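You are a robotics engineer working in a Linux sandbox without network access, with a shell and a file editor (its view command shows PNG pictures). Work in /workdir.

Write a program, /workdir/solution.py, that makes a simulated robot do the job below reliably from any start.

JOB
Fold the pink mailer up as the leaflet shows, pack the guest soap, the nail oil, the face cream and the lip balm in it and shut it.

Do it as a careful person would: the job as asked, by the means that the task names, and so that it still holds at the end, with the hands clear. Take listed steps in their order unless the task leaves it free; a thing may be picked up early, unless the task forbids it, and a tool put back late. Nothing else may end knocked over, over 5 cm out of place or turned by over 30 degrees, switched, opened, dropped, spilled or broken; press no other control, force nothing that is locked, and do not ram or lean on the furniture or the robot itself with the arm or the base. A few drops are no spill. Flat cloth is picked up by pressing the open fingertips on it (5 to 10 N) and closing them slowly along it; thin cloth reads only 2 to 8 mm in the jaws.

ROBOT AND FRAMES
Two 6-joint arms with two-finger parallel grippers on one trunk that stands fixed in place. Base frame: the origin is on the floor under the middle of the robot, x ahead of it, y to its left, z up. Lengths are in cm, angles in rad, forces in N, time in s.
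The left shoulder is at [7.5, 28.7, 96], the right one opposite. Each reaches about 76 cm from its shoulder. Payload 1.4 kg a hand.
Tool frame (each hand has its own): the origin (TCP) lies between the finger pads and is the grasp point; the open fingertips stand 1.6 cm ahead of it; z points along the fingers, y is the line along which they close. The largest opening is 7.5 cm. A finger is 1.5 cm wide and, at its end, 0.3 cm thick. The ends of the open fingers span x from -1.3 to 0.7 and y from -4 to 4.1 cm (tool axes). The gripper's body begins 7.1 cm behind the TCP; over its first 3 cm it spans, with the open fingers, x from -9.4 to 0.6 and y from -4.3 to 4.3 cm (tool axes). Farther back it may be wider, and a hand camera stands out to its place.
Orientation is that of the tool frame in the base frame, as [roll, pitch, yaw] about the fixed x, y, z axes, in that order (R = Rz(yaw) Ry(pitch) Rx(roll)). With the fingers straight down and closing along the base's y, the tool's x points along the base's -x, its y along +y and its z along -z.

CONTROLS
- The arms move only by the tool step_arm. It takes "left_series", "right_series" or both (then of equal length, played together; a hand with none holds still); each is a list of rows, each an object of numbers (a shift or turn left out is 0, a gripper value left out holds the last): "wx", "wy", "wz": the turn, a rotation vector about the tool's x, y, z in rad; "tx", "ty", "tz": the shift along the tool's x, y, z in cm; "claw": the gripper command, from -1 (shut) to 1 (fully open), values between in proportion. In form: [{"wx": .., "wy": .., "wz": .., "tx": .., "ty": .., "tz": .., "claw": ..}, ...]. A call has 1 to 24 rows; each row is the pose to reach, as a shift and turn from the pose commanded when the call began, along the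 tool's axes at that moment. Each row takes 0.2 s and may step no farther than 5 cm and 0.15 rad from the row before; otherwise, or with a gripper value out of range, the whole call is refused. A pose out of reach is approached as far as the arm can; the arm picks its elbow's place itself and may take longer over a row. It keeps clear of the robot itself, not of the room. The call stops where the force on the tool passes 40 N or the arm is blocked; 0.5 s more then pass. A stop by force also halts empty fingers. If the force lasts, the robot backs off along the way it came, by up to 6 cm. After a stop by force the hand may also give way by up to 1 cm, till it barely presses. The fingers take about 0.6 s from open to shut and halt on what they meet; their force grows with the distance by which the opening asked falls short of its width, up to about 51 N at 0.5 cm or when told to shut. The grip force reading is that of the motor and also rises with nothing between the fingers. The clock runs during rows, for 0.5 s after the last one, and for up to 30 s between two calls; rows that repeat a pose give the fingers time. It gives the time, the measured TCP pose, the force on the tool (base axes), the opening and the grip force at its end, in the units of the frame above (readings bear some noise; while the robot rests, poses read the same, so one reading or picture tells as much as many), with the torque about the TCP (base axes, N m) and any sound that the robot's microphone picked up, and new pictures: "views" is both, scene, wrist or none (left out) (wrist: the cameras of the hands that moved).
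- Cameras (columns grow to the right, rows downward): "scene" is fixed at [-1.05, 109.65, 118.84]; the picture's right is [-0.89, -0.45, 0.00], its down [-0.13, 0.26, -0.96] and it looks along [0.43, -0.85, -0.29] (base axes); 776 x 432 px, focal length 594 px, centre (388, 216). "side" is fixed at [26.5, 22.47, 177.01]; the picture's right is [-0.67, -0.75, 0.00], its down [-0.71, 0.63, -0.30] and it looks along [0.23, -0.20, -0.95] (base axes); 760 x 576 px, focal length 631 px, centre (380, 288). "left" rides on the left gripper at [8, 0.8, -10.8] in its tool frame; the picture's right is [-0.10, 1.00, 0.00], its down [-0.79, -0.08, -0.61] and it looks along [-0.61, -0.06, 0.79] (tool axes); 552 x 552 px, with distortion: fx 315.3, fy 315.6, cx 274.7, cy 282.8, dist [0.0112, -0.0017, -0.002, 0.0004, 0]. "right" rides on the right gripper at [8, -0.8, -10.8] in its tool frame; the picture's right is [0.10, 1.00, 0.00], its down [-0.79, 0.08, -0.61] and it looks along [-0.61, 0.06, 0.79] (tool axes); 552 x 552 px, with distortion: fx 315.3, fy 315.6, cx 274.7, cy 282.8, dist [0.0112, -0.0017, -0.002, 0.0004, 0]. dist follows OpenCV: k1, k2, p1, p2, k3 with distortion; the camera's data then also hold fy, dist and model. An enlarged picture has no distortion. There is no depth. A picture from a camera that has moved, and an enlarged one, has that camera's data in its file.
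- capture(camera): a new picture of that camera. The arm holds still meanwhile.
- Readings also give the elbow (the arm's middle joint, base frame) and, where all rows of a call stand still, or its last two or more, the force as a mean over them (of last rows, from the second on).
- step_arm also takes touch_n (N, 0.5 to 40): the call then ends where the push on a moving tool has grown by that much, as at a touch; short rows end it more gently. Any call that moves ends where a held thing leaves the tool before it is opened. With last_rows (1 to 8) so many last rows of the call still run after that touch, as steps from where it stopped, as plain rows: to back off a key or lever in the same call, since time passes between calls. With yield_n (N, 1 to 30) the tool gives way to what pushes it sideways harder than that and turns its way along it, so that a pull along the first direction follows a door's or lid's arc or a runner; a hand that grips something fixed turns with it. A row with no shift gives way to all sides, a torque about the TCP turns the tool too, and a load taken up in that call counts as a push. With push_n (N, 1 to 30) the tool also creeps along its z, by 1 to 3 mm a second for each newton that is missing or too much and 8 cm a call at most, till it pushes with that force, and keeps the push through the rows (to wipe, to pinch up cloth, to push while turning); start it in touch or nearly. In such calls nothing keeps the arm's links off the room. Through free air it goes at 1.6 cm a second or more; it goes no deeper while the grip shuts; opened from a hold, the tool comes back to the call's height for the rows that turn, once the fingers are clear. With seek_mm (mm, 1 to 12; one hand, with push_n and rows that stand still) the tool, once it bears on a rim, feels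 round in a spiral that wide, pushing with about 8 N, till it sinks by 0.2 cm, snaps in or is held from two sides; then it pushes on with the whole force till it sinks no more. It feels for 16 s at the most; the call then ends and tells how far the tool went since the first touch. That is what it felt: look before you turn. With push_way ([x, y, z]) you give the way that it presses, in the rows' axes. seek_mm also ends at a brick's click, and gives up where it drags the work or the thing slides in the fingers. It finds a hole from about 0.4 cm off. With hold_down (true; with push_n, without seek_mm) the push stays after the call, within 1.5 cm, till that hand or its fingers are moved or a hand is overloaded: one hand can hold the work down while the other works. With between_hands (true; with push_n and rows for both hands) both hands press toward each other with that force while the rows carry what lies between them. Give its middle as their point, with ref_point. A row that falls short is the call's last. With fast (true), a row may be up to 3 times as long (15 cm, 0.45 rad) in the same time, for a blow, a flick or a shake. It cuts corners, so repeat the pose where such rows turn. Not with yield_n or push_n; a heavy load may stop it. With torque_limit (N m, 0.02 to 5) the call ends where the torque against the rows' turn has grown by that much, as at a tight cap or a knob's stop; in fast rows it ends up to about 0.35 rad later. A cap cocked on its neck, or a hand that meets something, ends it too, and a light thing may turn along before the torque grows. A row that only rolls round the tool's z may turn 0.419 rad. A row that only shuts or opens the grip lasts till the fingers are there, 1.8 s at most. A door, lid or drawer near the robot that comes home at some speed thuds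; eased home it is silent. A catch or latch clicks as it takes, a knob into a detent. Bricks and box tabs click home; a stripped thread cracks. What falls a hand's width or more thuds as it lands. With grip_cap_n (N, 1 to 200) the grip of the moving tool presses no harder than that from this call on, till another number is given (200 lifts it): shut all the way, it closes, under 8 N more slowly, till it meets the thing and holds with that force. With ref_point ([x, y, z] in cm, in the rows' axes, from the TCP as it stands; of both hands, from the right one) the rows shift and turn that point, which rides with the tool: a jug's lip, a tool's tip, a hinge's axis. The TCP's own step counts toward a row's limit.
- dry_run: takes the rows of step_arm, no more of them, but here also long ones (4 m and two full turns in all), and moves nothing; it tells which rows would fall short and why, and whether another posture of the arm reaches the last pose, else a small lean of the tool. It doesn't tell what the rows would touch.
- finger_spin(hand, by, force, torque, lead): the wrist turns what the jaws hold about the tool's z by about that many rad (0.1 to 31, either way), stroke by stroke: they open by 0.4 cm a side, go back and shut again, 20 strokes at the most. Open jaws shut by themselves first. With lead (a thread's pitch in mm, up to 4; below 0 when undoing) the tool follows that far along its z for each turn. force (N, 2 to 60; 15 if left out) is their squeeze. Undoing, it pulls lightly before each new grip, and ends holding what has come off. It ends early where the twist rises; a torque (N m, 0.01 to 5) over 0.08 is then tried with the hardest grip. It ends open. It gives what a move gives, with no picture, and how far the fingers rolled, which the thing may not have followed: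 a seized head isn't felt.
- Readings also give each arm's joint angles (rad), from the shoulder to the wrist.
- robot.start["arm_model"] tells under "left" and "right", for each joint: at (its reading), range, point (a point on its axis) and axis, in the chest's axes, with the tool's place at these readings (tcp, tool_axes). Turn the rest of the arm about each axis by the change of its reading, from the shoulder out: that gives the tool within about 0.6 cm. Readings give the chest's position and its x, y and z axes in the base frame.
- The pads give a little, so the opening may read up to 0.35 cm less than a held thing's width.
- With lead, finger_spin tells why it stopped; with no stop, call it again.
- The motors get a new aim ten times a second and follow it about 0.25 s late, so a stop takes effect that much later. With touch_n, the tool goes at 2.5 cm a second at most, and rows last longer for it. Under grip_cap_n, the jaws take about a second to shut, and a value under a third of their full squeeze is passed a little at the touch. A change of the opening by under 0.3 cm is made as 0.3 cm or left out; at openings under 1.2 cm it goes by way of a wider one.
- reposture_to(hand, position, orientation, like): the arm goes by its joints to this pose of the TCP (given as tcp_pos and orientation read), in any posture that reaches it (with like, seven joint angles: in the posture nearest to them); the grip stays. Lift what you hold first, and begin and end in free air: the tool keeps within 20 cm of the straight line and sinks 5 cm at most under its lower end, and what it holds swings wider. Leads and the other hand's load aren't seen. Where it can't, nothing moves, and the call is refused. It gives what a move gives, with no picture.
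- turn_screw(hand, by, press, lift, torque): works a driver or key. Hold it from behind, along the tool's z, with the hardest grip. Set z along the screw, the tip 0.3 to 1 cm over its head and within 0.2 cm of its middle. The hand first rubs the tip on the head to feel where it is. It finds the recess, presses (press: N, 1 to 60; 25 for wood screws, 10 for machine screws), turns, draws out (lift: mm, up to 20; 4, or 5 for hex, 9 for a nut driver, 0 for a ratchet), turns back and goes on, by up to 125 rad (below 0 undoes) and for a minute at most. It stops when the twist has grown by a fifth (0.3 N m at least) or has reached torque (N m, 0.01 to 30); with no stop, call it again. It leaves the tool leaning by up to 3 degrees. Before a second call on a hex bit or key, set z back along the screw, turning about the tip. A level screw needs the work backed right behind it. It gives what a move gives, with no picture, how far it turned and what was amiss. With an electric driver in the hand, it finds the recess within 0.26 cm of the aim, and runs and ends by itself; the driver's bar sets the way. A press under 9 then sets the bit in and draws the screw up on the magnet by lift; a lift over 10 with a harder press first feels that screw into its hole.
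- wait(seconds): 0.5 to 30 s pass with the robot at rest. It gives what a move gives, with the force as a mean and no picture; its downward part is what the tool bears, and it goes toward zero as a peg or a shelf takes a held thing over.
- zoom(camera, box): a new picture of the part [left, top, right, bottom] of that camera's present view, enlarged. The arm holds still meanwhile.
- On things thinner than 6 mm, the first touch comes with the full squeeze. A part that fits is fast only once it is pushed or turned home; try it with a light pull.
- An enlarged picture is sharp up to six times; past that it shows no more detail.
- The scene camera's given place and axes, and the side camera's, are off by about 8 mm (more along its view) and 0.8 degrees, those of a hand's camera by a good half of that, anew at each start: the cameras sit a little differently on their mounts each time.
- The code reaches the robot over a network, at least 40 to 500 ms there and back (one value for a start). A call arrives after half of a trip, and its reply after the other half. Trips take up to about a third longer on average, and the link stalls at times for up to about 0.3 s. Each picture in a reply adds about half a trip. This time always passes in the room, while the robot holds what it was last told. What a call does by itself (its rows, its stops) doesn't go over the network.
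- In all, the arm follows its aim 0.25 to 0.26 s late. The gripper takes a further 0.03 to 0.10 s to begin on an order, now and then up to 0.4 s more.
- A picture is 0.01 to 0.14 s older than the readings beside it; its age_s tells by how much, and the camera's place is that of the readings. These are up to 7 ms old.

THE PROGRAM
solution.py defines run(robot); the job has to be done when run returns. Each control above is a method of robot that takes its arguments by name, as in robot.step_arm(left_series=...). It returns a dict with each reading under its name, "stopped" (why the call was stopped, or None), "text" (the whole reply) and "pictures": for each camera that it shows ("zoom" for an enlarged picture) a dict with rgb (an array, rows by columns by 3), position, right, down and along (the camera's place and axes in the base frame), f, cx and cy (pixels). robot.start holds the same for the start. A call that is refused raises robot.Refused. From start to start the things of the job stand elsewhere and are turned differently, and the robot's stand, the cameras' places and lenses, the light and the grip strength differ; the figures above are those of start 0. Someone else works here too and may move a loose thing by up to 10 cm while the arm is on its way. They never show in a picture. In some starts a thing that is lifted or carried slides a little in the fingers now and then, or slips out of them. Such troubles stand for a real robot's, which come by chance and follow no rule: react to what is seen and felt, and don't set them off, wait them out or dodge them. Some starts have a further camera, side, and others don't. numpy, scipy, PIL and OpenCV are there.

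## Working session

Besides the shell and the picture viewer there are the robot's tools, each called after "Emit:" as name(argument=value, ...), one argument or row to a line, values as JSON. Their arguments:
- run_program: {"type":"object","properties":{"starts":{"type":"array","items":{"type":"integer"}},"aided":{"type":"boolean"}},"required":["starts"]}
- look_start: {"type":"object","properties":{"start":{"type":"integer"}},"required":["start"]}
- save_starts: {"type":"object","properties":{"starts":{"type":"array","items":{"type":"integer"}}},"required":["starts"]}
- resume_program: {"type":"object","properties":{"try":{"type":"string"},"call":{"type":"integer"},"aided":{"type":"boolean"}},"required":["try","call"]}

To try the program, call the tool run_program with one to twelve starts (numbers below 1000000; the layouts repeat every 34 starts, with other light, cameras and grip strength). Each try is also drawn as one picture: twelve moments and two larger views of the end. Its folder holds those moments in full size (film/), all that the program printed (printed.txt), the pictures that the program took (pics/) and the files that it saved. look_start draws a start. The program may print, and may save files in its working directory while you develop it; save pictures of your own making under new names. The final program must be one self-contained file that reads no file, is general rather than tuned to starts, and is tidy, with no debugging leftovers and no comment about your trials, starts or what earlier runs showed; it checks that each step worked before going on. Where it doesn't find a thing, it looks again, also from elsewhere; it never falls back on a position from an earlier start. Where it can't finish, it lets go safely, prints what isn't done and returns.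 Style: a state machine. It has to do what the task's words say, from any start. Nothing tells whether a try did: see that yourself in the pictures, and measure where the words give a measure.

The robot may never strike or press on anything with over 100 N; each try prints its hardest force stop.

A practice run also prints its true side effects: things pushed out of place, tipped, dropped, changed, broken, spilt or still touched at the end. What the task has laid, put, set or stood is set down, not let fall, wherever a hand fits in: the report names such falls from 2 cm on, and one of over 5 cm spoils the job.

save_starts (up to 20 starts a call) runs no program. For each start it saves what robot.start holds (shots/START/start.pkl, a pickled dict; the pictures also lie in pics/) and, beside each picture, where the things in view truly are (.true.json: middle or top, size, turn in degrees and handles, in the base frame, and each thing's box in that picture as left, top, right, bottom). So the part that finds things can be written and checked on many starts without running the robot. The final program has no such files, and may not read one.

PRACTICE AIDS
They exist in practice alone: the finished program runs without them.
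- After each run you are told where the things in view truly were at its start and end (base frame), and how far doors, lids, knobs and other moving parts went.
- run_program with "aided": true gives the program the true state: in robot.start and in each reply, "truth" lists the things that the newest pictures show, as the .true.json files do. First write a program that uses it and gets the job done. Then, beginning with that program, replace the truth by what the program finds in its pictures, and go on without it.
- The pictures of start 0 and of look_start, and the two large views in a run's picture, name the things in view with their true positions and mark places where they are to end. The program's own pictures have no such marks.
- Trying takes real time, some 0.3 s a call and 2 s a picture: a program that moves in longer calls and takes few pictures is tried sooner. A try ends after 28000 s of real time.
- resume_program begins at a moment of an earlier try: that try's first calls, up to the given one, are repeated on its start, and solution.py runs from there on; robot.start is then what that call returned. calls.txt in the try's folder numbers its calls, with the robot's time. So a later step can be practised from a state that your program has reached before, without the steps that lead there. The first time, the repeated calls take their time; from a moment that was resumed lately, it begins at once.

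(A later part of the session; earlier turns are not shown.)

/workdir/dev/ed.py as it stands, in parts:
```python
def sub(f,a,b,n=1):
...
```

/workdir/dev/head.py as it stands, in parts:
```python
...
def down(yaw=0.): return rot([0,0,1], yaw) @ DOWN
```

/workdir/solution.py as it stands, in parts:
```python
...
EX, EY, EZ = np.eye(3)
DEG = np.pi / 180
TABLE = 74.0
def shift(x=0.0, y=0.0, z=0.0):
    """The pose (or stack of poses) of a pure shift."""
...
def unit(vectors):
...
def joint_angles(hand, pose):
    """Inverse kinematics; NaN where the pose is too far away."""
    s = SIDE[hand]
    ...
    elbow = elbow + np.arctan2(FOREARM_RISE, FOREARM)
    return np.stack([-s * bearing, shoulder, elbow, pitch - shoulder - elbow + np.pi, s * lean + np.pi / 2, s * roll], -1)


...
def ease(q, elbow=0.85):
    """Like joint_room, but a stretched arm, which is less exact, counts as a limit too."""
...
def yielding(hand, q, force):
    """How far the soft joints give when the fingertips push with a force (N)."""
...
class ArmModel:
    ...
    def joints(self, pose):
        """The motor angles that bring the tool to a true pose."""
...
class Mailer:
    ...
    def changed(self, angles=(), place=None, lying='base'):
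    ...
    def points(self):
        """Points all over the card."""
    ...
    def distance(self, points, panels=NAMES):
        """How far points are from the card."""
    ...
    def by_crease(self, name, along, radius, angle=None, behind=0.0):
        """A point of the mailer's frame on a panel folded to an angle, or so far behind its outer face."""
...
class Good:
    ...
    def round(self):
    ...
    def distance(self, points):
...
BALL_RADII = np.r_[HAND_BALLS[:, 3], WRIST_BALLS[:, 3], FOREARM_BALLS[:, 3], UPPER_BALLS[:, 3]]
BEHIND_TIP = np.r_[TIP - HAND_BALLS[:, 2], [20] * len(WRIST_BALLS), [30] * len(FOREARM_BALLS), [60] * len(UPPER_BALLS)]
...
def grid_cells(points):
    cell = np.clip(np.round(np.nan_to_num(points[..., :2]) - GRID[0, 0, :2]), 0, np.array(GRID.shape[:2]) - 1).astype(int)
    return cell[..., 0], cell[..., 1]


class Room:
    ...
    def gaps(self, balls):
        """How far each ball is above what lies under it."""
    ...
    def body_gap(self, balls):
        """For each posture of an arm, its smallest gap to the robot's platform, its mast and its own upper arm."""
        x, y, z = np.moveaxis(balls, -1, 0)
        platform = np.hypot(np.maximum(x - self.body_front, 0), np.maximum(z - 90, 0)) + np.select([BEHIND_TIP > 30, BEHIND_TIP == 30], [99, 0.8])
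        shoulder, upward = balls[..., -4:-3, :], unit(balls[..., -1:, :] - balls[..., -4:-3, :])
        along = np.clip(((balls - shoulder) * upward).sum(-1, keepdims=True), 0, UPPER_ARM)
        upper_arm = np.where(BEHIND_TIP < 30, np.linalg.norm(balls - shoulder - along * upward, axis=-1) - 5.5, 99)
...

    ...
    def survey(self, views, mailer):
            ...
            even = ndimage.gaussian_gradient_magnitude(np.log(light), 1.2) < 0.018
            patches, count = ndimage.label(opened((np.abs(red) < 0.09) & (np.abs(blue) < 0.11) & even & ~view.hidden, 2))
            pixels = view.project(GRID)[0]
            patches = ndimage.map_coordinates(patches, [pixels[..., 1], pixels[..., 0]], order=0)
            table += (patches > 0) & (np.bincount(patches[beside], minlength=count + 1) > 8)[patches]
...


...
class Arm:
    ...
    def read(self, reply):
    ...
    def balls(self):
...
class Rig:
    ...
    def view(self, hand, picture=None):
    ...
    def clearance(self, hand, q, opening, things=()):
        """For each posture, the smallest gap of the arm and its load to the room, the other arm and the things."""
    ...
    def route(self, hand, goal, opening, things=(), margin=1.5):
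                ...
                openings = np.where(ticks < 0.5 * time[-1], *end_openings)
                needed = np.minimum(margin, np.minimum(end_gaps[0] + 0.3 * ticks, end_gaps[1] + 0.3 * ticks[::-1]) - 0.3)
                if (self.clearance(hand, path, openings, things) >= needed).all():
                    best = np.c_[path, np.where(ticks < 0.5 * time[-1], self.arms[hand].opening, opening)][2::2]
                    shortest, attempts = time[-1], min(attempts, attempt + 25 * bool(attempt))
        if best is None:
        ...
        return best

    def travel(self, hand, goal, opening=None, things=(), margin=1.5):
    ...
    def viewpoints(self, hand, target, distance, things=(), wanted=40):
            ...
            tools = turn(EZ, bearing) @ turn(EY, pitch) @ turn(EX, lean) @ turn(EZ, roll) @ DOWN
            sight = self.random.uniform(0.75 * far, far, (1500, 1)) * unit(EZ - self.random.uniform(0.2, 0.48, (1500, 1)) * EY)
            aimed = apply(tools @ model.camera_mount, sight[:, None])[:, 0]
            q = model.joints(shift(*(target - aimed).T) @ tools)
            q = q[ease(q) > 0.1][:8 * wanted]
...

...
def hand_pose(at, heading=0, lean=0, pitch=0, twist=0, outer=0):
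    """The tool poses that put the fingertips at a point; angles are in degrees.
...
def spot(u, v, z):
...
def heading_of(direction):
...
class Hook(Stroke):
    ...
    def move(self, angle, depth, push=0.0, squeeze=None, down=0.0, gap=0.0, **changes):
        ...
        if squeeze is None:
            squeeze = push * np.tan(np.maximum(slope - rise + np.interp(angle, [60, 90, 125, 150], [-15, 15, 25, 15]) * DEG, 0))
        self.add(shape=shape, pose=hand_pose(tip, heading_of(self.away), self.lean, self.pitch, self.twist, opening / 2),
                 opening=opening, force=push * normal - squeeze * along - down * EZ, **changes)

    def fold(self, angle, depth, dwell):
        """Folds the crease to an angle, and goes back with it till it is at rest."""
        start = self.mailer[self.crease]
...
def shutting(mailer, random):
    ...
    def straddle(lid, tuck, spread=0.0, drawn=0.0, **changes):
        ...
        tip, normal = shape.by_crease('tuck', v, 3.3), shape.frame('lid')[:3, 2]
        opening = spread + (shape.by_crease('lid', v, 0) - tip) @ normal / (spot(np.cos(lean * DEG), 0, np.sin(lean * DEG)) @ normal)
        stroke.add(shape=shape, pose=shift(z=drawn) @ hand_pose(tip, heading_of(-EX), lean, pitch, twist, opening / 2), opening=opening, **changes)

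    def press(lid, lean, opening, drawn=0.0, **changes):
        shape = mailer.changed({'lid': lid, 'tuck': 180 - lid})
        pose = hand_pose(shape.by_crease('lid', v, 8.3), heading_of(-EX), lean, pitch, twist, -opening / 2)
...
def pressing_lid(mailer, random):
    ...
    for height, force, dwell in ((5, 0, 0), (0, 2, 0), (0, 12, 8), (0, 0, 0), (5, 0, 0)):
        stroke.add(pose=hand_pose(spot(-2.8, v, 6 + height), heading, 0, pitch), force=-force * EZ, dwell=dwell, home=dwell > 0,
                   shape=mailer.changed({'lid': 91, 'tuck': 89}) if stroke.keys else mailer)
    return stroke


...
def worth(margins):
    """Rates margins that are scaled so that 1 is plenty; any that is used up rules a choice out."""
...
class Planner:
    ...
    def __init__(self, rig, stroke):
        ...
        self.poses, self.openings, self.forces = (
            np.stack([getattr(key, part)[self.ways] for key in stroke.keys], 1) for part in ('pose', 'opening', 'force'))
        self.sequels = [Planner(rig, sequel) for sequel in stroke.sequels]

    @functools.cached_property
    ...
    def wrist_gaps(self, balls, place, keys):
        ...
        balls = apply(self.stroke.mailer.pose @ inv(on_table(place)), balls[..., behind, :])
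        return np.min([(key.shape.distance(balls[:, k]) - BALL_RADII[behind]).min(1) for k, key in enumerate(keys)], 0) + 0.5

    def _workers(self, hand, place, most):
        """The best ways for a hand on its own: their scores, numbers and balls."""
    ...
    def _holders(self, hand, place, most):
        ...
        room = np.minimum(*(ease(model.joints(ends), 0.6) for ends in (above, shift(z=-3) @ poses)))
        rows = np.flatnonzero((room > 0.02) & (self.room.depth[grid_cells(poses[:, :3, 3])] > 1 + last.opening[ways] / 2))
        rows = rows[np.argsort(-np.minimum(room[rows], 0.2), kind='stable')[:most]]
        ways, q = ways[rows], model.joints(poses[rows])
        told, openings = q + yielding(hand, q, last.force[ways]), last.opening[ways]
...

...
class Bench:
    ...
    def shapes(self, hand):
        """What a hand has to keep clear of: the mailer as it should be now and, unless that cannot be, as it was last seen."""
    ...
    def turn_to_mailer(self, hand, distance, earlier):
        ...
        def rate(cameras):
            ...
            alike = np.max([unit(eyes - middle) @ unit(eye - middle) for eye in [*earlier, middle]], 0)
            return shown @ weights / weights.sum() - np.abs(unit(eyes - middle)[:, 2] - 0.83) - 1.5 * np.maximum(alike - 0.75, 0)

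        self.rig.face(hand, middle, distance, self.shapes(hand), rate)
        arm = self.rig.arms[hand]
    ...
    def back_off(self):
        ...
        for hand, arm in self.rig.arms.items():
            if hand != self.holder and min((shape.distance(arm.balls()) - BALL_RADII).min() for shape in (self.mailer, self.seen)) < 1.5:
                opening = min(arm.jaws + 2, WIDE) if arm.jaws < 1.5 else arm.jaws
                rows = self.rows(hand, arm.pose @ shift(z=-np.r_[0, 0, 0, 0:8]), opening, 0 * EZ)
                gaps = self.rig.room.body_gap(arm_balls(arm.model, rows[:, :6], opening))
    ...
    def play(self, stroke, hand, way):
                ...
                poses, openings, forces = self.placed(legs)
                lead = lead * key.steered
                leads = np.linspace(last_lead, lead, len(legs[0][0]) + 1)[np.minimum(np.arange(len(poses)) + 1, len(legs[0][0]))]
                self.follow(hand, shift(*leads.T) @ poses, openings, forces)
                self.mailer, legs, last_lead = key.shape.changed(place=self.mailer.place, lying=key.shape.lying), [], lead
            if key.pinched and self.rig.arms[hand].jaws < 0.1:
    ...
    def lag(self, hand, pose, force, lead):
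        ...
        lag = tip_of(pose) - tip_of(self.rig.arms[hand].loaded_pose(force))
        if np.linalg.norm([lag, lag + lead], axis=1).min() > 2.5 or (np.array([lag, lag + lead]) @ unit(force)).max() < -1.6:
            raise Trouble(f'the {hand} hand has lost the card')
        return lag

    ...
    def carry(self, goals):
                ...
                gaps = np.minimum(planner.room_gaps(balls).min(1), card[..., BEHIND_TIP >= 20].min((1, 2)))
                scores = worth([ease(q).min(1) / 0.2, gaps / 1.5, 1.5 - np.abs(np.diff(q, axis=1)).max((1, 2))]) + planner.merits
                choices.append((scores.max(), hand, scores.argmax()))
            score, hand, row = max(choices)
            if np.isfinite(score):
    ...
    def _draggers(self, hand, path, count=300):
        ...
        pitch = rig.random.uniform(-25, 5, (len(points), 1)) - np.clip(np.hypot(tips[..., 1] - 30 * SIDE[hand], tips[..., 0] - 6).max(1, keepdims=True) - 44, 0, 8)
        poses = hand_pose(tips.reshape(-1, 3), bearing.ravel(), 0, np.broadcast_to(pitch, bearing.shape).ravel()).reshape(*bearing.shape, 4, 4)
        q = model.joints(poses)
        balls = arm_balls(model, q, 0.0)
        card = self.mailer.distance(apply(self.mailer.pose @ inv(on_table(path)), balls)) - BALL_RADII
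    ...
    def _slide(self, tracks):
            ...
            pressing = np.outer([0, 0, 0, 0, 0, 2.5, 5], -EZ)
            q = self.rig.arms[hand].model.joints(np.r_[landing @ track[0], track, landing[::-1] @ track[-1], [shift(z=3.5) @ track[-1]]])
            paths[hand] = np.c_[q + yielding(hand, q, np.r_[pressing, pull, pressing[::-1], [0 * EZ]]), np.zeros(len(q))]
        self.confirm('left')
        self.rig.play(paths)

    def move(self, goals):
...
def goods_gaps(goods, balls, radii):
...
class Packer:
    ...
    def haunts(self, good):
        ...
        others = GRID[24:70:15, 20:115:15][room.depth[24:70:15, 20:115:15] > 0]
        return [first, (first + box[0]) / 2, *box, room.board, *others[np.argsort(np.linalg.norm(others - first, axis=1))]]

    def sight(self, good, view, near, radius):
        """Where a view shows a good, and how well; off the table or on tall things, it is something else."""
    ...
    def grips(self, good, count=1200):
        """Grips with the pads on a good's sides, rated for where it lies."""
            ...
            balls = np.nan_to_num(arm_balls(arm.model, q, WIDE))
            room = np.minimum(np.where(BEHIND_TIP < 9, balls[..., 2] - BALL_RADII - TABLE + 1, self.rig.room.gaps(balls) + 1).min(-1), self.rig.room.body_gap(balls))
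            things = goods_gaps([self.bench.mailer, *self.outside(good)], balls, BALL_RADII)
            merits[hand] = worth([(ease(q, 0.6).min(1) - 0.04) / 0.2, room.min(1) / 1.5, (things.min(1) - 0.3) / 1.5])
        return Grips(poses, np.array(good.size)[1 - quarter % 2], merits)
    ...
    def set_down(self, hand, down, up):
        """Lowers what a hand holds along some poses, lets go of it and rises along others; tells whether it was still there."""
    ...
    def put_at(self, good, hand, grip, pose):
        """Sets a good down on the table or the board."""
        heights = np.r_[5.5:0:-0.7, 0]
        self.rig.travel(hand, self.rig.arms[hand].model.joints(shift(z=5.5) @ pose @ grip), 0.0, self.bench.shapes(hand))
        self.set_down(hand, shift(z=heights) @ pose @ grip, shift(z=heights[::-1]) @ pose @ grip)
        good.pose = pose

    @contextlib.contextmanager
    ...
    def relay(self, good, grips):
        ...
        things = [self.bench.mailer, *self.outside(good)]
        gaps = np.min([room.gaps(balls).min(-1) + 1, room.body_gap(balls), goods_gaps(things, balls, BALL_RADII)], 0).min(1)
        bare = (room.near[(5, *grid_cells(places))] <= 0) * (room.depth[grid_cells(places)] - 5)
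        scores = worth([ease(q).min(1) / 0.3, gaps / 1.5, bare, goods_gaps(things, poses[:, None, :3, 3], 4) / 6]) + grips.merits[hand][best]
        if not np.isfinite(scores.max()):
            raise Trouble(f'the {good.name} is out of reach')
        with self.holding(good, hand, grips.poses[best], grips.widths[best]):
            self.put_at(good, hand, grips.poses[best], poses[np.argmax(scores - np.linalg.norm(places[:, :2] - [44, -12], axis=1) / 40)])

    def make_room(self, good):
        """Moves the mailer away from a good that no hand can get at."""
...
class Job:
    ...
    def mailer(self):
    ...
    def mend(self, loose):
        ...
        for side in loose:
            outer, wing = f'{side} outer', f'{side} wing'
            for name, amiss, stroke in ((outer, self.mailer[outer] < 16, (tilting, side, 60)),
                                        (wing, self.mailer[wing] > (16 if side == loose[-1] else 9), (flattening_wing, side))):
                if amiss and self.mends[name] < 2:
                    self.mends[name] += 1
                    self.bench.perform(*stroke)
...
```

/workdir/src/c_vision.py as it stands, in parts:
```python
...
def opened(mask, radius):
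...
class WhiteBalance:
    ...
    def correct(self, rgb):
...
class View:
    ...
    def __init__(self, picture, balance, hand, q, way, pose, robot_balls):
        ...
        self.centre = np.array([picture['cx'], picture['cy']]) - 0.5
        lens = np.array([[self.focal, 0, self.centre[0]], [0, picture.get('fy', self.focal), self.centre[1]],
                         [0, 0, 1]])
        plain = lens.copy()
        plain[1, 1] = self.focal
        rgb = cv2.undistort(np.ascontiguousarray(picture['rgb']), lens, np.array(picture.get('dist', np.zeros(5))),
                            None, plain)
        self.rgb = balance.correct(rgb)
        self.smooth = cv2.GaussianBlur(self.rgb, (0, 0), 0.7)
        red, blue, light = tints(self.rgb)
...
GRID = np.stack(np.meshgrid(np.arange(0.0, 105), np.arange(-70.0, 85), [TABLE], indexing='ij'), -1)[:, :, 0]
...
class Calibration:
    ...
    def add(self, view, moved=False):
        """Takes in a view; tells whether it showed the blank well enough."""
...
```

```bash
cd /workdir && cat > /tmp/fx.py <<'EOF'
exec(open('/workdir/dev/ed.py').read())
sub('a','''    return np.stack([-s * bearing, shoulder, elbow, pitch - shoulder - elbow + np.pi, s * lean + np.pi / 2, s * roll],
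                    -1)''','''    angles = -s * bearing, shoulder, elbow, pitch - shoulder - elbow + np.pi, s * lean + np.pi / 2, s * roll
    return np.stack(angles, -1)''')
V='/workdir/src/c_vision.py'
sub(V,'''        lens = np.array([[self.focal, 0, self.centre[0]], [0, picture.get('fy', self.focal), self.centre[1]],
                         [0, 0, 1]])
        plain = lens.copy()
        plain[1, 1] = self.focal
        rgb = cv2.undistort(np.ascontiguousarray(picture['rgb']), lens, np.array(picture.get('dist', np.zeros(5))),
                            None, plain)
        self.rgb = balance.correct(rgb)
''','''        plain = np.array([[self.focal, 0, self.centre[0]], [0, self.focal, self.centre[1]], [0, 0, 1]])
        lens, distortion = plain.copy(), np.array(picture.get('dist', np.zeros(5)))
        lens[1, 1] = picture.get('fy', self.focal)
        self.rgb = balance.correct(cv2.undistort(np.ascontiguousarray(picture['rgb']), lens, distortion, None, plain))
''')
sub('d','''    cell = np.clip(np.round(np.nan_to_num(points[..., :2]) - GRID[0, 0, :2]), 0,
                   np.array(GRID.shape[:2]) - 1).astype(int)
''','''    cell = np.round(np.nan_to_num(points[..., :2]) - GRID[0, 0, :2])
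    cell = np.clip(cell, 0, np.array(GRID.shape[:2]) - 1).astype(int)
''')
sub('d','''        platform = np.hypot(np.maximum(x - self.body_front, 0),
                            np.maximum(z - 90, 0)) + np.select([BEHIND_TIP > 30, BEHIND_TIP == 30], [99, 0.8])
''','''        slack = np.select([BEHIND_TIP > 30, BEHIND_TIP == 30], [99, 0.8])
        platform = np.hypot(np.maximum(x - self.body_front, 0), np.maximum(z - 90, 0)) + slack
''')
sub('d','''            patches, count = ndimage.label(opened((np.abs(red) < 0.09) & (np.abs(blue) < 0.11) & even & ~view.hidden,
                                                  2))
''','''            grey = (np.abs(red) < 0.09) & (np.abs(blue) < 0.11)
            patches, count = ndimage.label(opened(grey & even & ~view.hidden, 2))
''')
sub('e','''                needed = np.minimum(margin,
                                    np.minimum(end_gaps[0] + 0.3 * ticks, end_gaps[1] + 0.3 * ticks[::-1]) - 0.3)
                if (self.clearance(hand, path, openings, things) >= needed).all():
''','''                needed = np.minimum(end_gaps[0] + 0.3 * ticks, end_gaps[1] + 0.3 * ticks[::-1]) - 0.3
                if (self.clearance(hand, path, openings, things) >= np.minimum(margin, needed)).all():
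''')
sub('e','''            sight = self.random.uniform(0.75 * far, far,
                                        (1500, 1)) * unit(EZ - self.random.uniform(0.2, 0.48, (1500, 1)) * EY)
''','''            ranges = self.random.uniform(0.75 * far, far, (1500, 1))
            sight = ranges * unit(EZ - self.random.uniform(0.2, 0.48, (1500, 1)) * EY)
''')
sub('f','''            squeeze = push * np.tan(np.maximum(slope - rise
                                               + np.interp(angle, [60, 90, 125, 150], [-15, 15, 25, 15]) * DEG, 0))
        self.add(shape=shape,
                 pose=hand_pose(tip, heading_of(self.away), self.lean, self.pitch, self.twist, opening / 2),
                 opening=opening, force=push * normal - squeeze * along - down * EZ, **changes)
''','''            rubbing = np.interp(angle, [60, 90, 125, 150], [-15, 15, 25, 15]) * DEG
            squeeze = push * np.tan(np.maximum(slope - rise + rubbing, 0))
        pose = hand_pose(tip, heading_of(self.away), self.lean, self.pitch, self.twist, opening / 2)
        self.add(shape=shape, pose=pose, opening=opening, force=push * normal - squeeze * along - down * EZ, **changes)
''')
sub('f','''        opening = spread + (shape.by_crease('lid', v, 0)
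                            - tip) @ normal / (spot(np.cos(lean * DEG), 0, np.sin(lean * DEG)) @ normal)
        stroke.add(shape=shape, pose=shift(z=drawn) @ hand_pose(tip, heading_of(-EX), lean, pitch, twist, opening / 2),
                   opening=opening, **changes)
''','''        across = spot(np.cos(lean * DEG), 0, np.sin(lean * DEG))
        opening = spread + (shape.by_crease('lid', v, 0) - tip) @ normal / (across @ normal)
        pose = hand_pose(tip, heading_of(-EX), lean, pitch, twist, opening / 2)
        stroke.add(shape=shape, pose=shift(z=drawn) @ pose, opening=opening, **changes)
''')
sub('f','''        stroke.add(pose=hand_pose(spot(-2.8, v, 6 + height), heading, 0, pitch), force=-force * EZ, dwell=dwell,
                   home=dwell > 0,
                   shape=mailer.changed({'lid': 91, 'tuck': 89}) if stroke.keys else mailer)
''','''        shape = mailer.changed({'lid': 91, 'tuck': 89}) if stroke.keys else mailer
        pose = hand_pose(spot(-2.8, v, 6 + height), heading, 0, pitch)
        stroke.add(shape=shape, pose=pose, force=-force * EZ, dwell=dwell, home=dwell > 0)
''')
sub('g','''            np.stack([getattr(key, part)[self.ways] for key in stroke.keys], 1)
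                                                  for part in ('pose', 'opening', 'force'))
''','''            np.stack([getattr(key, part)[self.ways] for key in stroke.keys], 1)
            for part in ('pose', 'opening', 'force'))
''')
sub('g','''        return np.min([(key.shape.distance(balls[:, k]) - BALL_RADII[behind]).min(1) for k, key in enumerate(keys)],
                      0) + 0.5
''','''        gaps = [(key.shape.distance(balls[:, k]) - BALL_RADII[behind]).min(1) for k, key in enumerate(keys)]
        return np.min(gaps, 0) + 0.5
''')
sub('g','''        rows = np.flatnonzero((room > 0.02)
                              & (self.room.depth[grid_cells(poses[:, :3, 3])] > 1 + last.opening[ways] / 2))
''','''        supported = self.room.depth[grid_cells(poses[:, :3, 3])] > 1 + last.opening[ways] / 2
        rows = np.flatnonzero((room > 0.02) & supported)
''')
sub('h','''            return shown @ weights / weights.sum() - np.abs(unit(eyes - middle)[:, 2]
                                                            - 0.83) - 1.5 * np.maximum(alike - 0.75, 0)
''','''            steep = unit(eyes - middle)[:, 2]
            return shown @ weights / weights.sum() - np.abs(steep - 0.83) - 1.5 * np.maximum(alike - 0.75, 0)
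''')
sub('h','''            if hand != self.holder and min((shape.distance(arm.balls()) - BALL_RADII).min()
                                           for shape in (self.mailer, self.seen)) < 1.5:
''','''            gap = min((shape.distance(arm.balls()) - BALL_RADII).min() for shape in (self.mailer, self.seen))
            if hand != self.holder and gap < 1.5:
''')
sub('h','''                lead = lead * key.steered
                leads = np.linspace(last_lead, lead,
                                    len(legs[0][0]) + 1)[np.minimum(np.arange(len(poses)) + 1, len(legs[0][0]))]
''','''                lead, ramp = lead * key.steered, len(legs[0][0])
                leads = np.linspace(last_lead, lead, ramp + 1)[np.minimum(np.arange(len(poses)) + 1, ramp)]
''')
sub('h','''        if np.linalg.norm([lag, lag + lead],
                          axis=1).min() > 2.5 or (np.array([lag, lag + lead]) @ unit(force)).max() < -1.6:
''','''        misses = np.array([lag, lag + lead])
        if np.linalg.norm(misses, axis=1).min() > 2.5 or (misses @ unit(force)).max() < -1.6:
''')
sub('h','''                scores = worth([ease(q).min(1) / 0.2, gaps / 1.5,
                                1.5 - np.abs(np.diff(q, axis=1)).max((1, 2))]) + planner.merits
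''','''                jumps = np.abs(np.diff(q, axis=1)).max((1, 2))
                scores = worth([ease(q).min(1) / 0.2, gaps / 1.5, 1.5 - jumps]) + planner.merits
''')
sub('h','''        poses = hand_pose(tips.reshape(-1, 3), bearing.ravel(), 0,
                          np.broadcast_to(pitch, bearing.shape).ravel()).reshape(*bearing.shape, 4, 4)
''','''        pitch = np.broadcast_to(pitch, bearing.shape)
        poses = hand_pose(tips.reshape(-1, 3), bearing.ravel(), 0, pitch.ravel()).reshape(*bearing.shape, 4, 4)
''')
sub('h','''            q = self.rig.arms[hand].model.joints(np.r_[landing @ track[0], track, landing[::-1] @ track[-1],
                                                       [shift(z=3.5) @ track[-1]]])
            paths[hand] = np.c_[q + yielding(hand, q, np.r_[pressing, pull, pressing[::-1], [0 * EZ]]),
                                np.zeros(len(q))]
''','''            poses = np.r_[landing @ track[0], track, landing[::-1] @ track[-1], [shift(z=3.5) @ track[-1]]]
            paths[hand] = self.rows(hand, poses, 0.0, np.r_[pressing, pull, pressing[::-1], [0 * EZ]])
''')
sub('i','''        return [first, (first + box[0]) / 2, *box, room.board,
                *others[np.argsort(np.linalg.norm(others - first, axis=1))]]
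''','''        others = others[np.argsort(np.linalg.norm(others - first, axis=1))]
        return [first, (first + box[0]) / 2, *box, room.board, *others]
''')
sub('i','''            room = np.minimum(np.where(BEHIND_TIP < 9, balls[..., 2] - BALL_RADII - TABLE + 1,
                                       self.rig.room.gaps(balls) + 1).min(-1), self.rig.room.body_gap(balls))
''','''            above = np.where(BEHIND_TIP < 9, balls[..., 2] - BALL_RADII - TABLE, self.rig.room.gaps(balls))
            room = np.minimum(above.min(-1) + 1, self.rig.room.body_gap(balls))
''')
sub('i','''        heights = np.r_[5.5:0:-0.7, 0]
        self.rig.travel(hand, self.rig.arms[hand].model.joints(shift(z=5.5) @ pose @ grip), 0.0,
                        self.bench.shapes(hand))
        self.set_down(hand, shift(z=heights) @ pose @ grip, shift(z=heights[::-1]) @ pose @ grip)
''','''        down = shift(z=np.r_[5.5:0:-0.7, 0]) @ pose @ grip
        self.rig.travel(hand, self.rig.arms[hand].model.joints(down[0]), 0.0, self.bench.shapes(hand))
        self.set_down(hand, down, down[::-1])
''')
sub('i','''        gaps = np.min([room.gaps(balls).min(-1) + 1, room.body_gap(balls), goods_gaps(things, balls, BALL_RADII)],
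                      0).min(1)
''','''        gaps = np.min([room.gaps(balls).min(-1) + 1, room.body_gap(balls), goods_gaps(things, balls, BALL_RADII)], 0)
''')
sub('i','''        scores = worth([ease(q).min(1) / 0.3, gaps / 1.5, bare,
                        goods_gaps(things, poses[:, None, :3, 3], 4) / 6]) + grips.merits[hand][best]
''','''        apart = goods_gaps(things, poses[:, None, :3, 3], 4)
        scores = worth([ease(q).min(1) / 0.3, gaps.min(1) / 1.5, bare, apart / 6]) + grips.merits[hand][best]
        scores -= np.linalg.norm(places[:, :2] - [44, -12], axis=1) / 40
''')
sub('i','''            self.put_at(good, hand, grips.poses[best],
                        poses[np.argmax(scores - np.linalg.norm(places[:, :2] - [44, -12], axis=1) / 40)])
''','''            self.put_at(good, hand, grips.poses[best], poses[scores.argmax()])
''')
sub('j','''            outer, wing = f'{side} outer', f'{side} wing'
            for name, amiss, stroke in ((outer, self.mailer[outer] < 16, (tilting, side, 60)),
                                        (wing, self.mailer[wing] > (16 if side == loose[-1] else 9),
                                         (flattening_wing, side))):
''','''            outer, wing, flat = f'{side} outer', f'{side} wing', 16 if side == loose[-1] else 9
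            for name, amiss, stroke in ((outer, self.mailer[outer] < 16, (tilting, side, 60)),
                                        (wing, self.mailer[wing] > flat, (flattening_wing, side))):
''')
EOF
python /tmp/fx.py && cat src/[a-j]_*.py > solution.py && python -c "import ast;ast.parse(open('solution.py').read())" && awk 'length>120' solution.py | wc -l && wc solution.py && timeout 100 python -c "
import solution" && grep -n -i -E "open\(|print\(|start [0-9]|debug|truth|trial" solution.py; sed -n 1,30p solution.py; cat mk.sh rs.sh; sed -n 1,40p dev/ck.py
```

```text
0
  2710  16107 138824 solution.py
2680:        print('The mailer is folded, packed and shut.')
2691:        print(f'Stopped at {state.__name__} ({trouble}): {"; ".join(undone)}.')
"""Folds the pink mailer, packs the four things in it and shuts it.

Lengths are in cm. A pose is a 4x4 matrix. The mailer's own frame has its origin in the middle
of its base, u from the front wall to the back wall, v to the left and z up from the table.
"""
import collections
import contextlib
import dataclasses
import functools
import itertools
import re

import cv2
import numpy as np
from scipy import ndimage
from scipy.spatial import ConvexHull
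from scipy.spatial.distance import cdist
from scipy.spatial.transform import Rotation

# ---------------------------------------------------------------- geometry

EX, EY, EZ = np.eye(3)
DEG = np.pi / 180
TABLE = 74.0


def shift(x=0.0, y=0.0, z=0.0):
    """The pose (or stack of poses) of a pure shift."""
    x, y, z = np.broadcast_arrays(x, y, z)
    pose = np.tile(np.eye(4), x.shape + (1, 1))
#!/bin/bash
cd /workdir; cat src/[a-j]_*.py dev/dbg.py "$@" > solution.py
#!/bin/bash
# ./rs.sh "RUN:CALL RUN:CALL" file...   builds a solution.py that resumes from one of these checkpoints
cd /workdir; L=$1; shift; ./mk.sh dev/x.py "$@"; echo "CK=[" >> solution.py
for k in $L; do echo "r'''$(cat runs/${k%:*}/ck$(printf %03d ${k#*:}).txt)'''," >> solution.py; done; echo "]" >> solution.py
# exec this after ./rs.sh: gives tw,b on the twin
exec(open('/workdir/dev/tw.py').read().split('try: main')[0].replace('int(sys.argv[1])','LAYOUT'))
job=DEV["job"]=restore(tw,CK); b=job.bench
def survive(design,m,*a):
    add=Stroke.add; out=[]
    def add2(s,**k): add(s,**k); out.append(int((s.gaps>0).sum()))
    Stroke.add=add2; st=design(m,b.rig.random,*a); Stroke.add=add; print(design.__name__,out,'best gap',st.gaps.max().round(2)); return st
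def fmap(st,places=((36,6),(42,8),(46,14),(40,22)),yaws=range(-60,70,20)):
    P=Planner(b.rig,st); t=time.time()
    print('        ',' '.join(f'{y:5d}' for y in yaws))
    for x,y in places:
        ps=[P.plan(np.array([x,y,a*DEG]),4) for a in yaws]; print(f'{x:3d} {y:3d} ',' '.join('    -' if p is None else f'{p.hand[0]}{-p.score:4.2f}' for p in ps))
```

```bash
cd /workdir && cp -r src dev/src_bak074 && ./mk.sh dev/x.py && timeout 100 python -c "import solution" && grep -n "def \|^[A-Za-z_.]*=" dev/x.py | head -60
```

```text
3:WATCH=0; STOP=None
4:def fixed_truth(rig,at,size=60):
6:def tip_force(a):
9:_OWN=('Job','Rig','Arm','ArmModel','WhiteBalance','Room','Bench','Packer','Good','Mailer')
10:def _flat(o,memo):
17:def _unflat(o,memo):
24:def checkpoint(job):
27:def restore(robot,txts):
34:DEV=dict(job=None,state='survey',off=np.eye(4),truths=[],p0=None)
35:def wrap_method(cls,name):
36:    def deco(f):
39:def own_place(T):
43:def dplace(a,b): return None if b is None else np.r_[a[:2]-b[:2],wrap(a[2]-b[2])]
45:def _(old,s,*a):
48:def _(old,b):
57:def _(old,b,hand):
63:def _(old,b,st,p): log(plan_text(st,p),'call',b.rig.robot.n); old(b,st,p)
65:def _(old,b,design,*a): log('--',design.__name__,*a); old(b,design,*a)
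68:    def _(old,b,goals):
71:def _(old,b,hand,poses,openings,forces=np.zeros((1,3))):
75:def good_text(g,T):
81:def _(old,g,*a):
84:def _(old,p,g):
89:def _(old,p,g,hand,grip,w):
94:def _(old,p,g,grips): log('  RELAY'); old(p,g,grips)
96:def _(old,p,g):
100:def _(old,s):
107:    def _(old,job):
116:def before(job): pass
117:def main(robot):
122:def run(robot):
```

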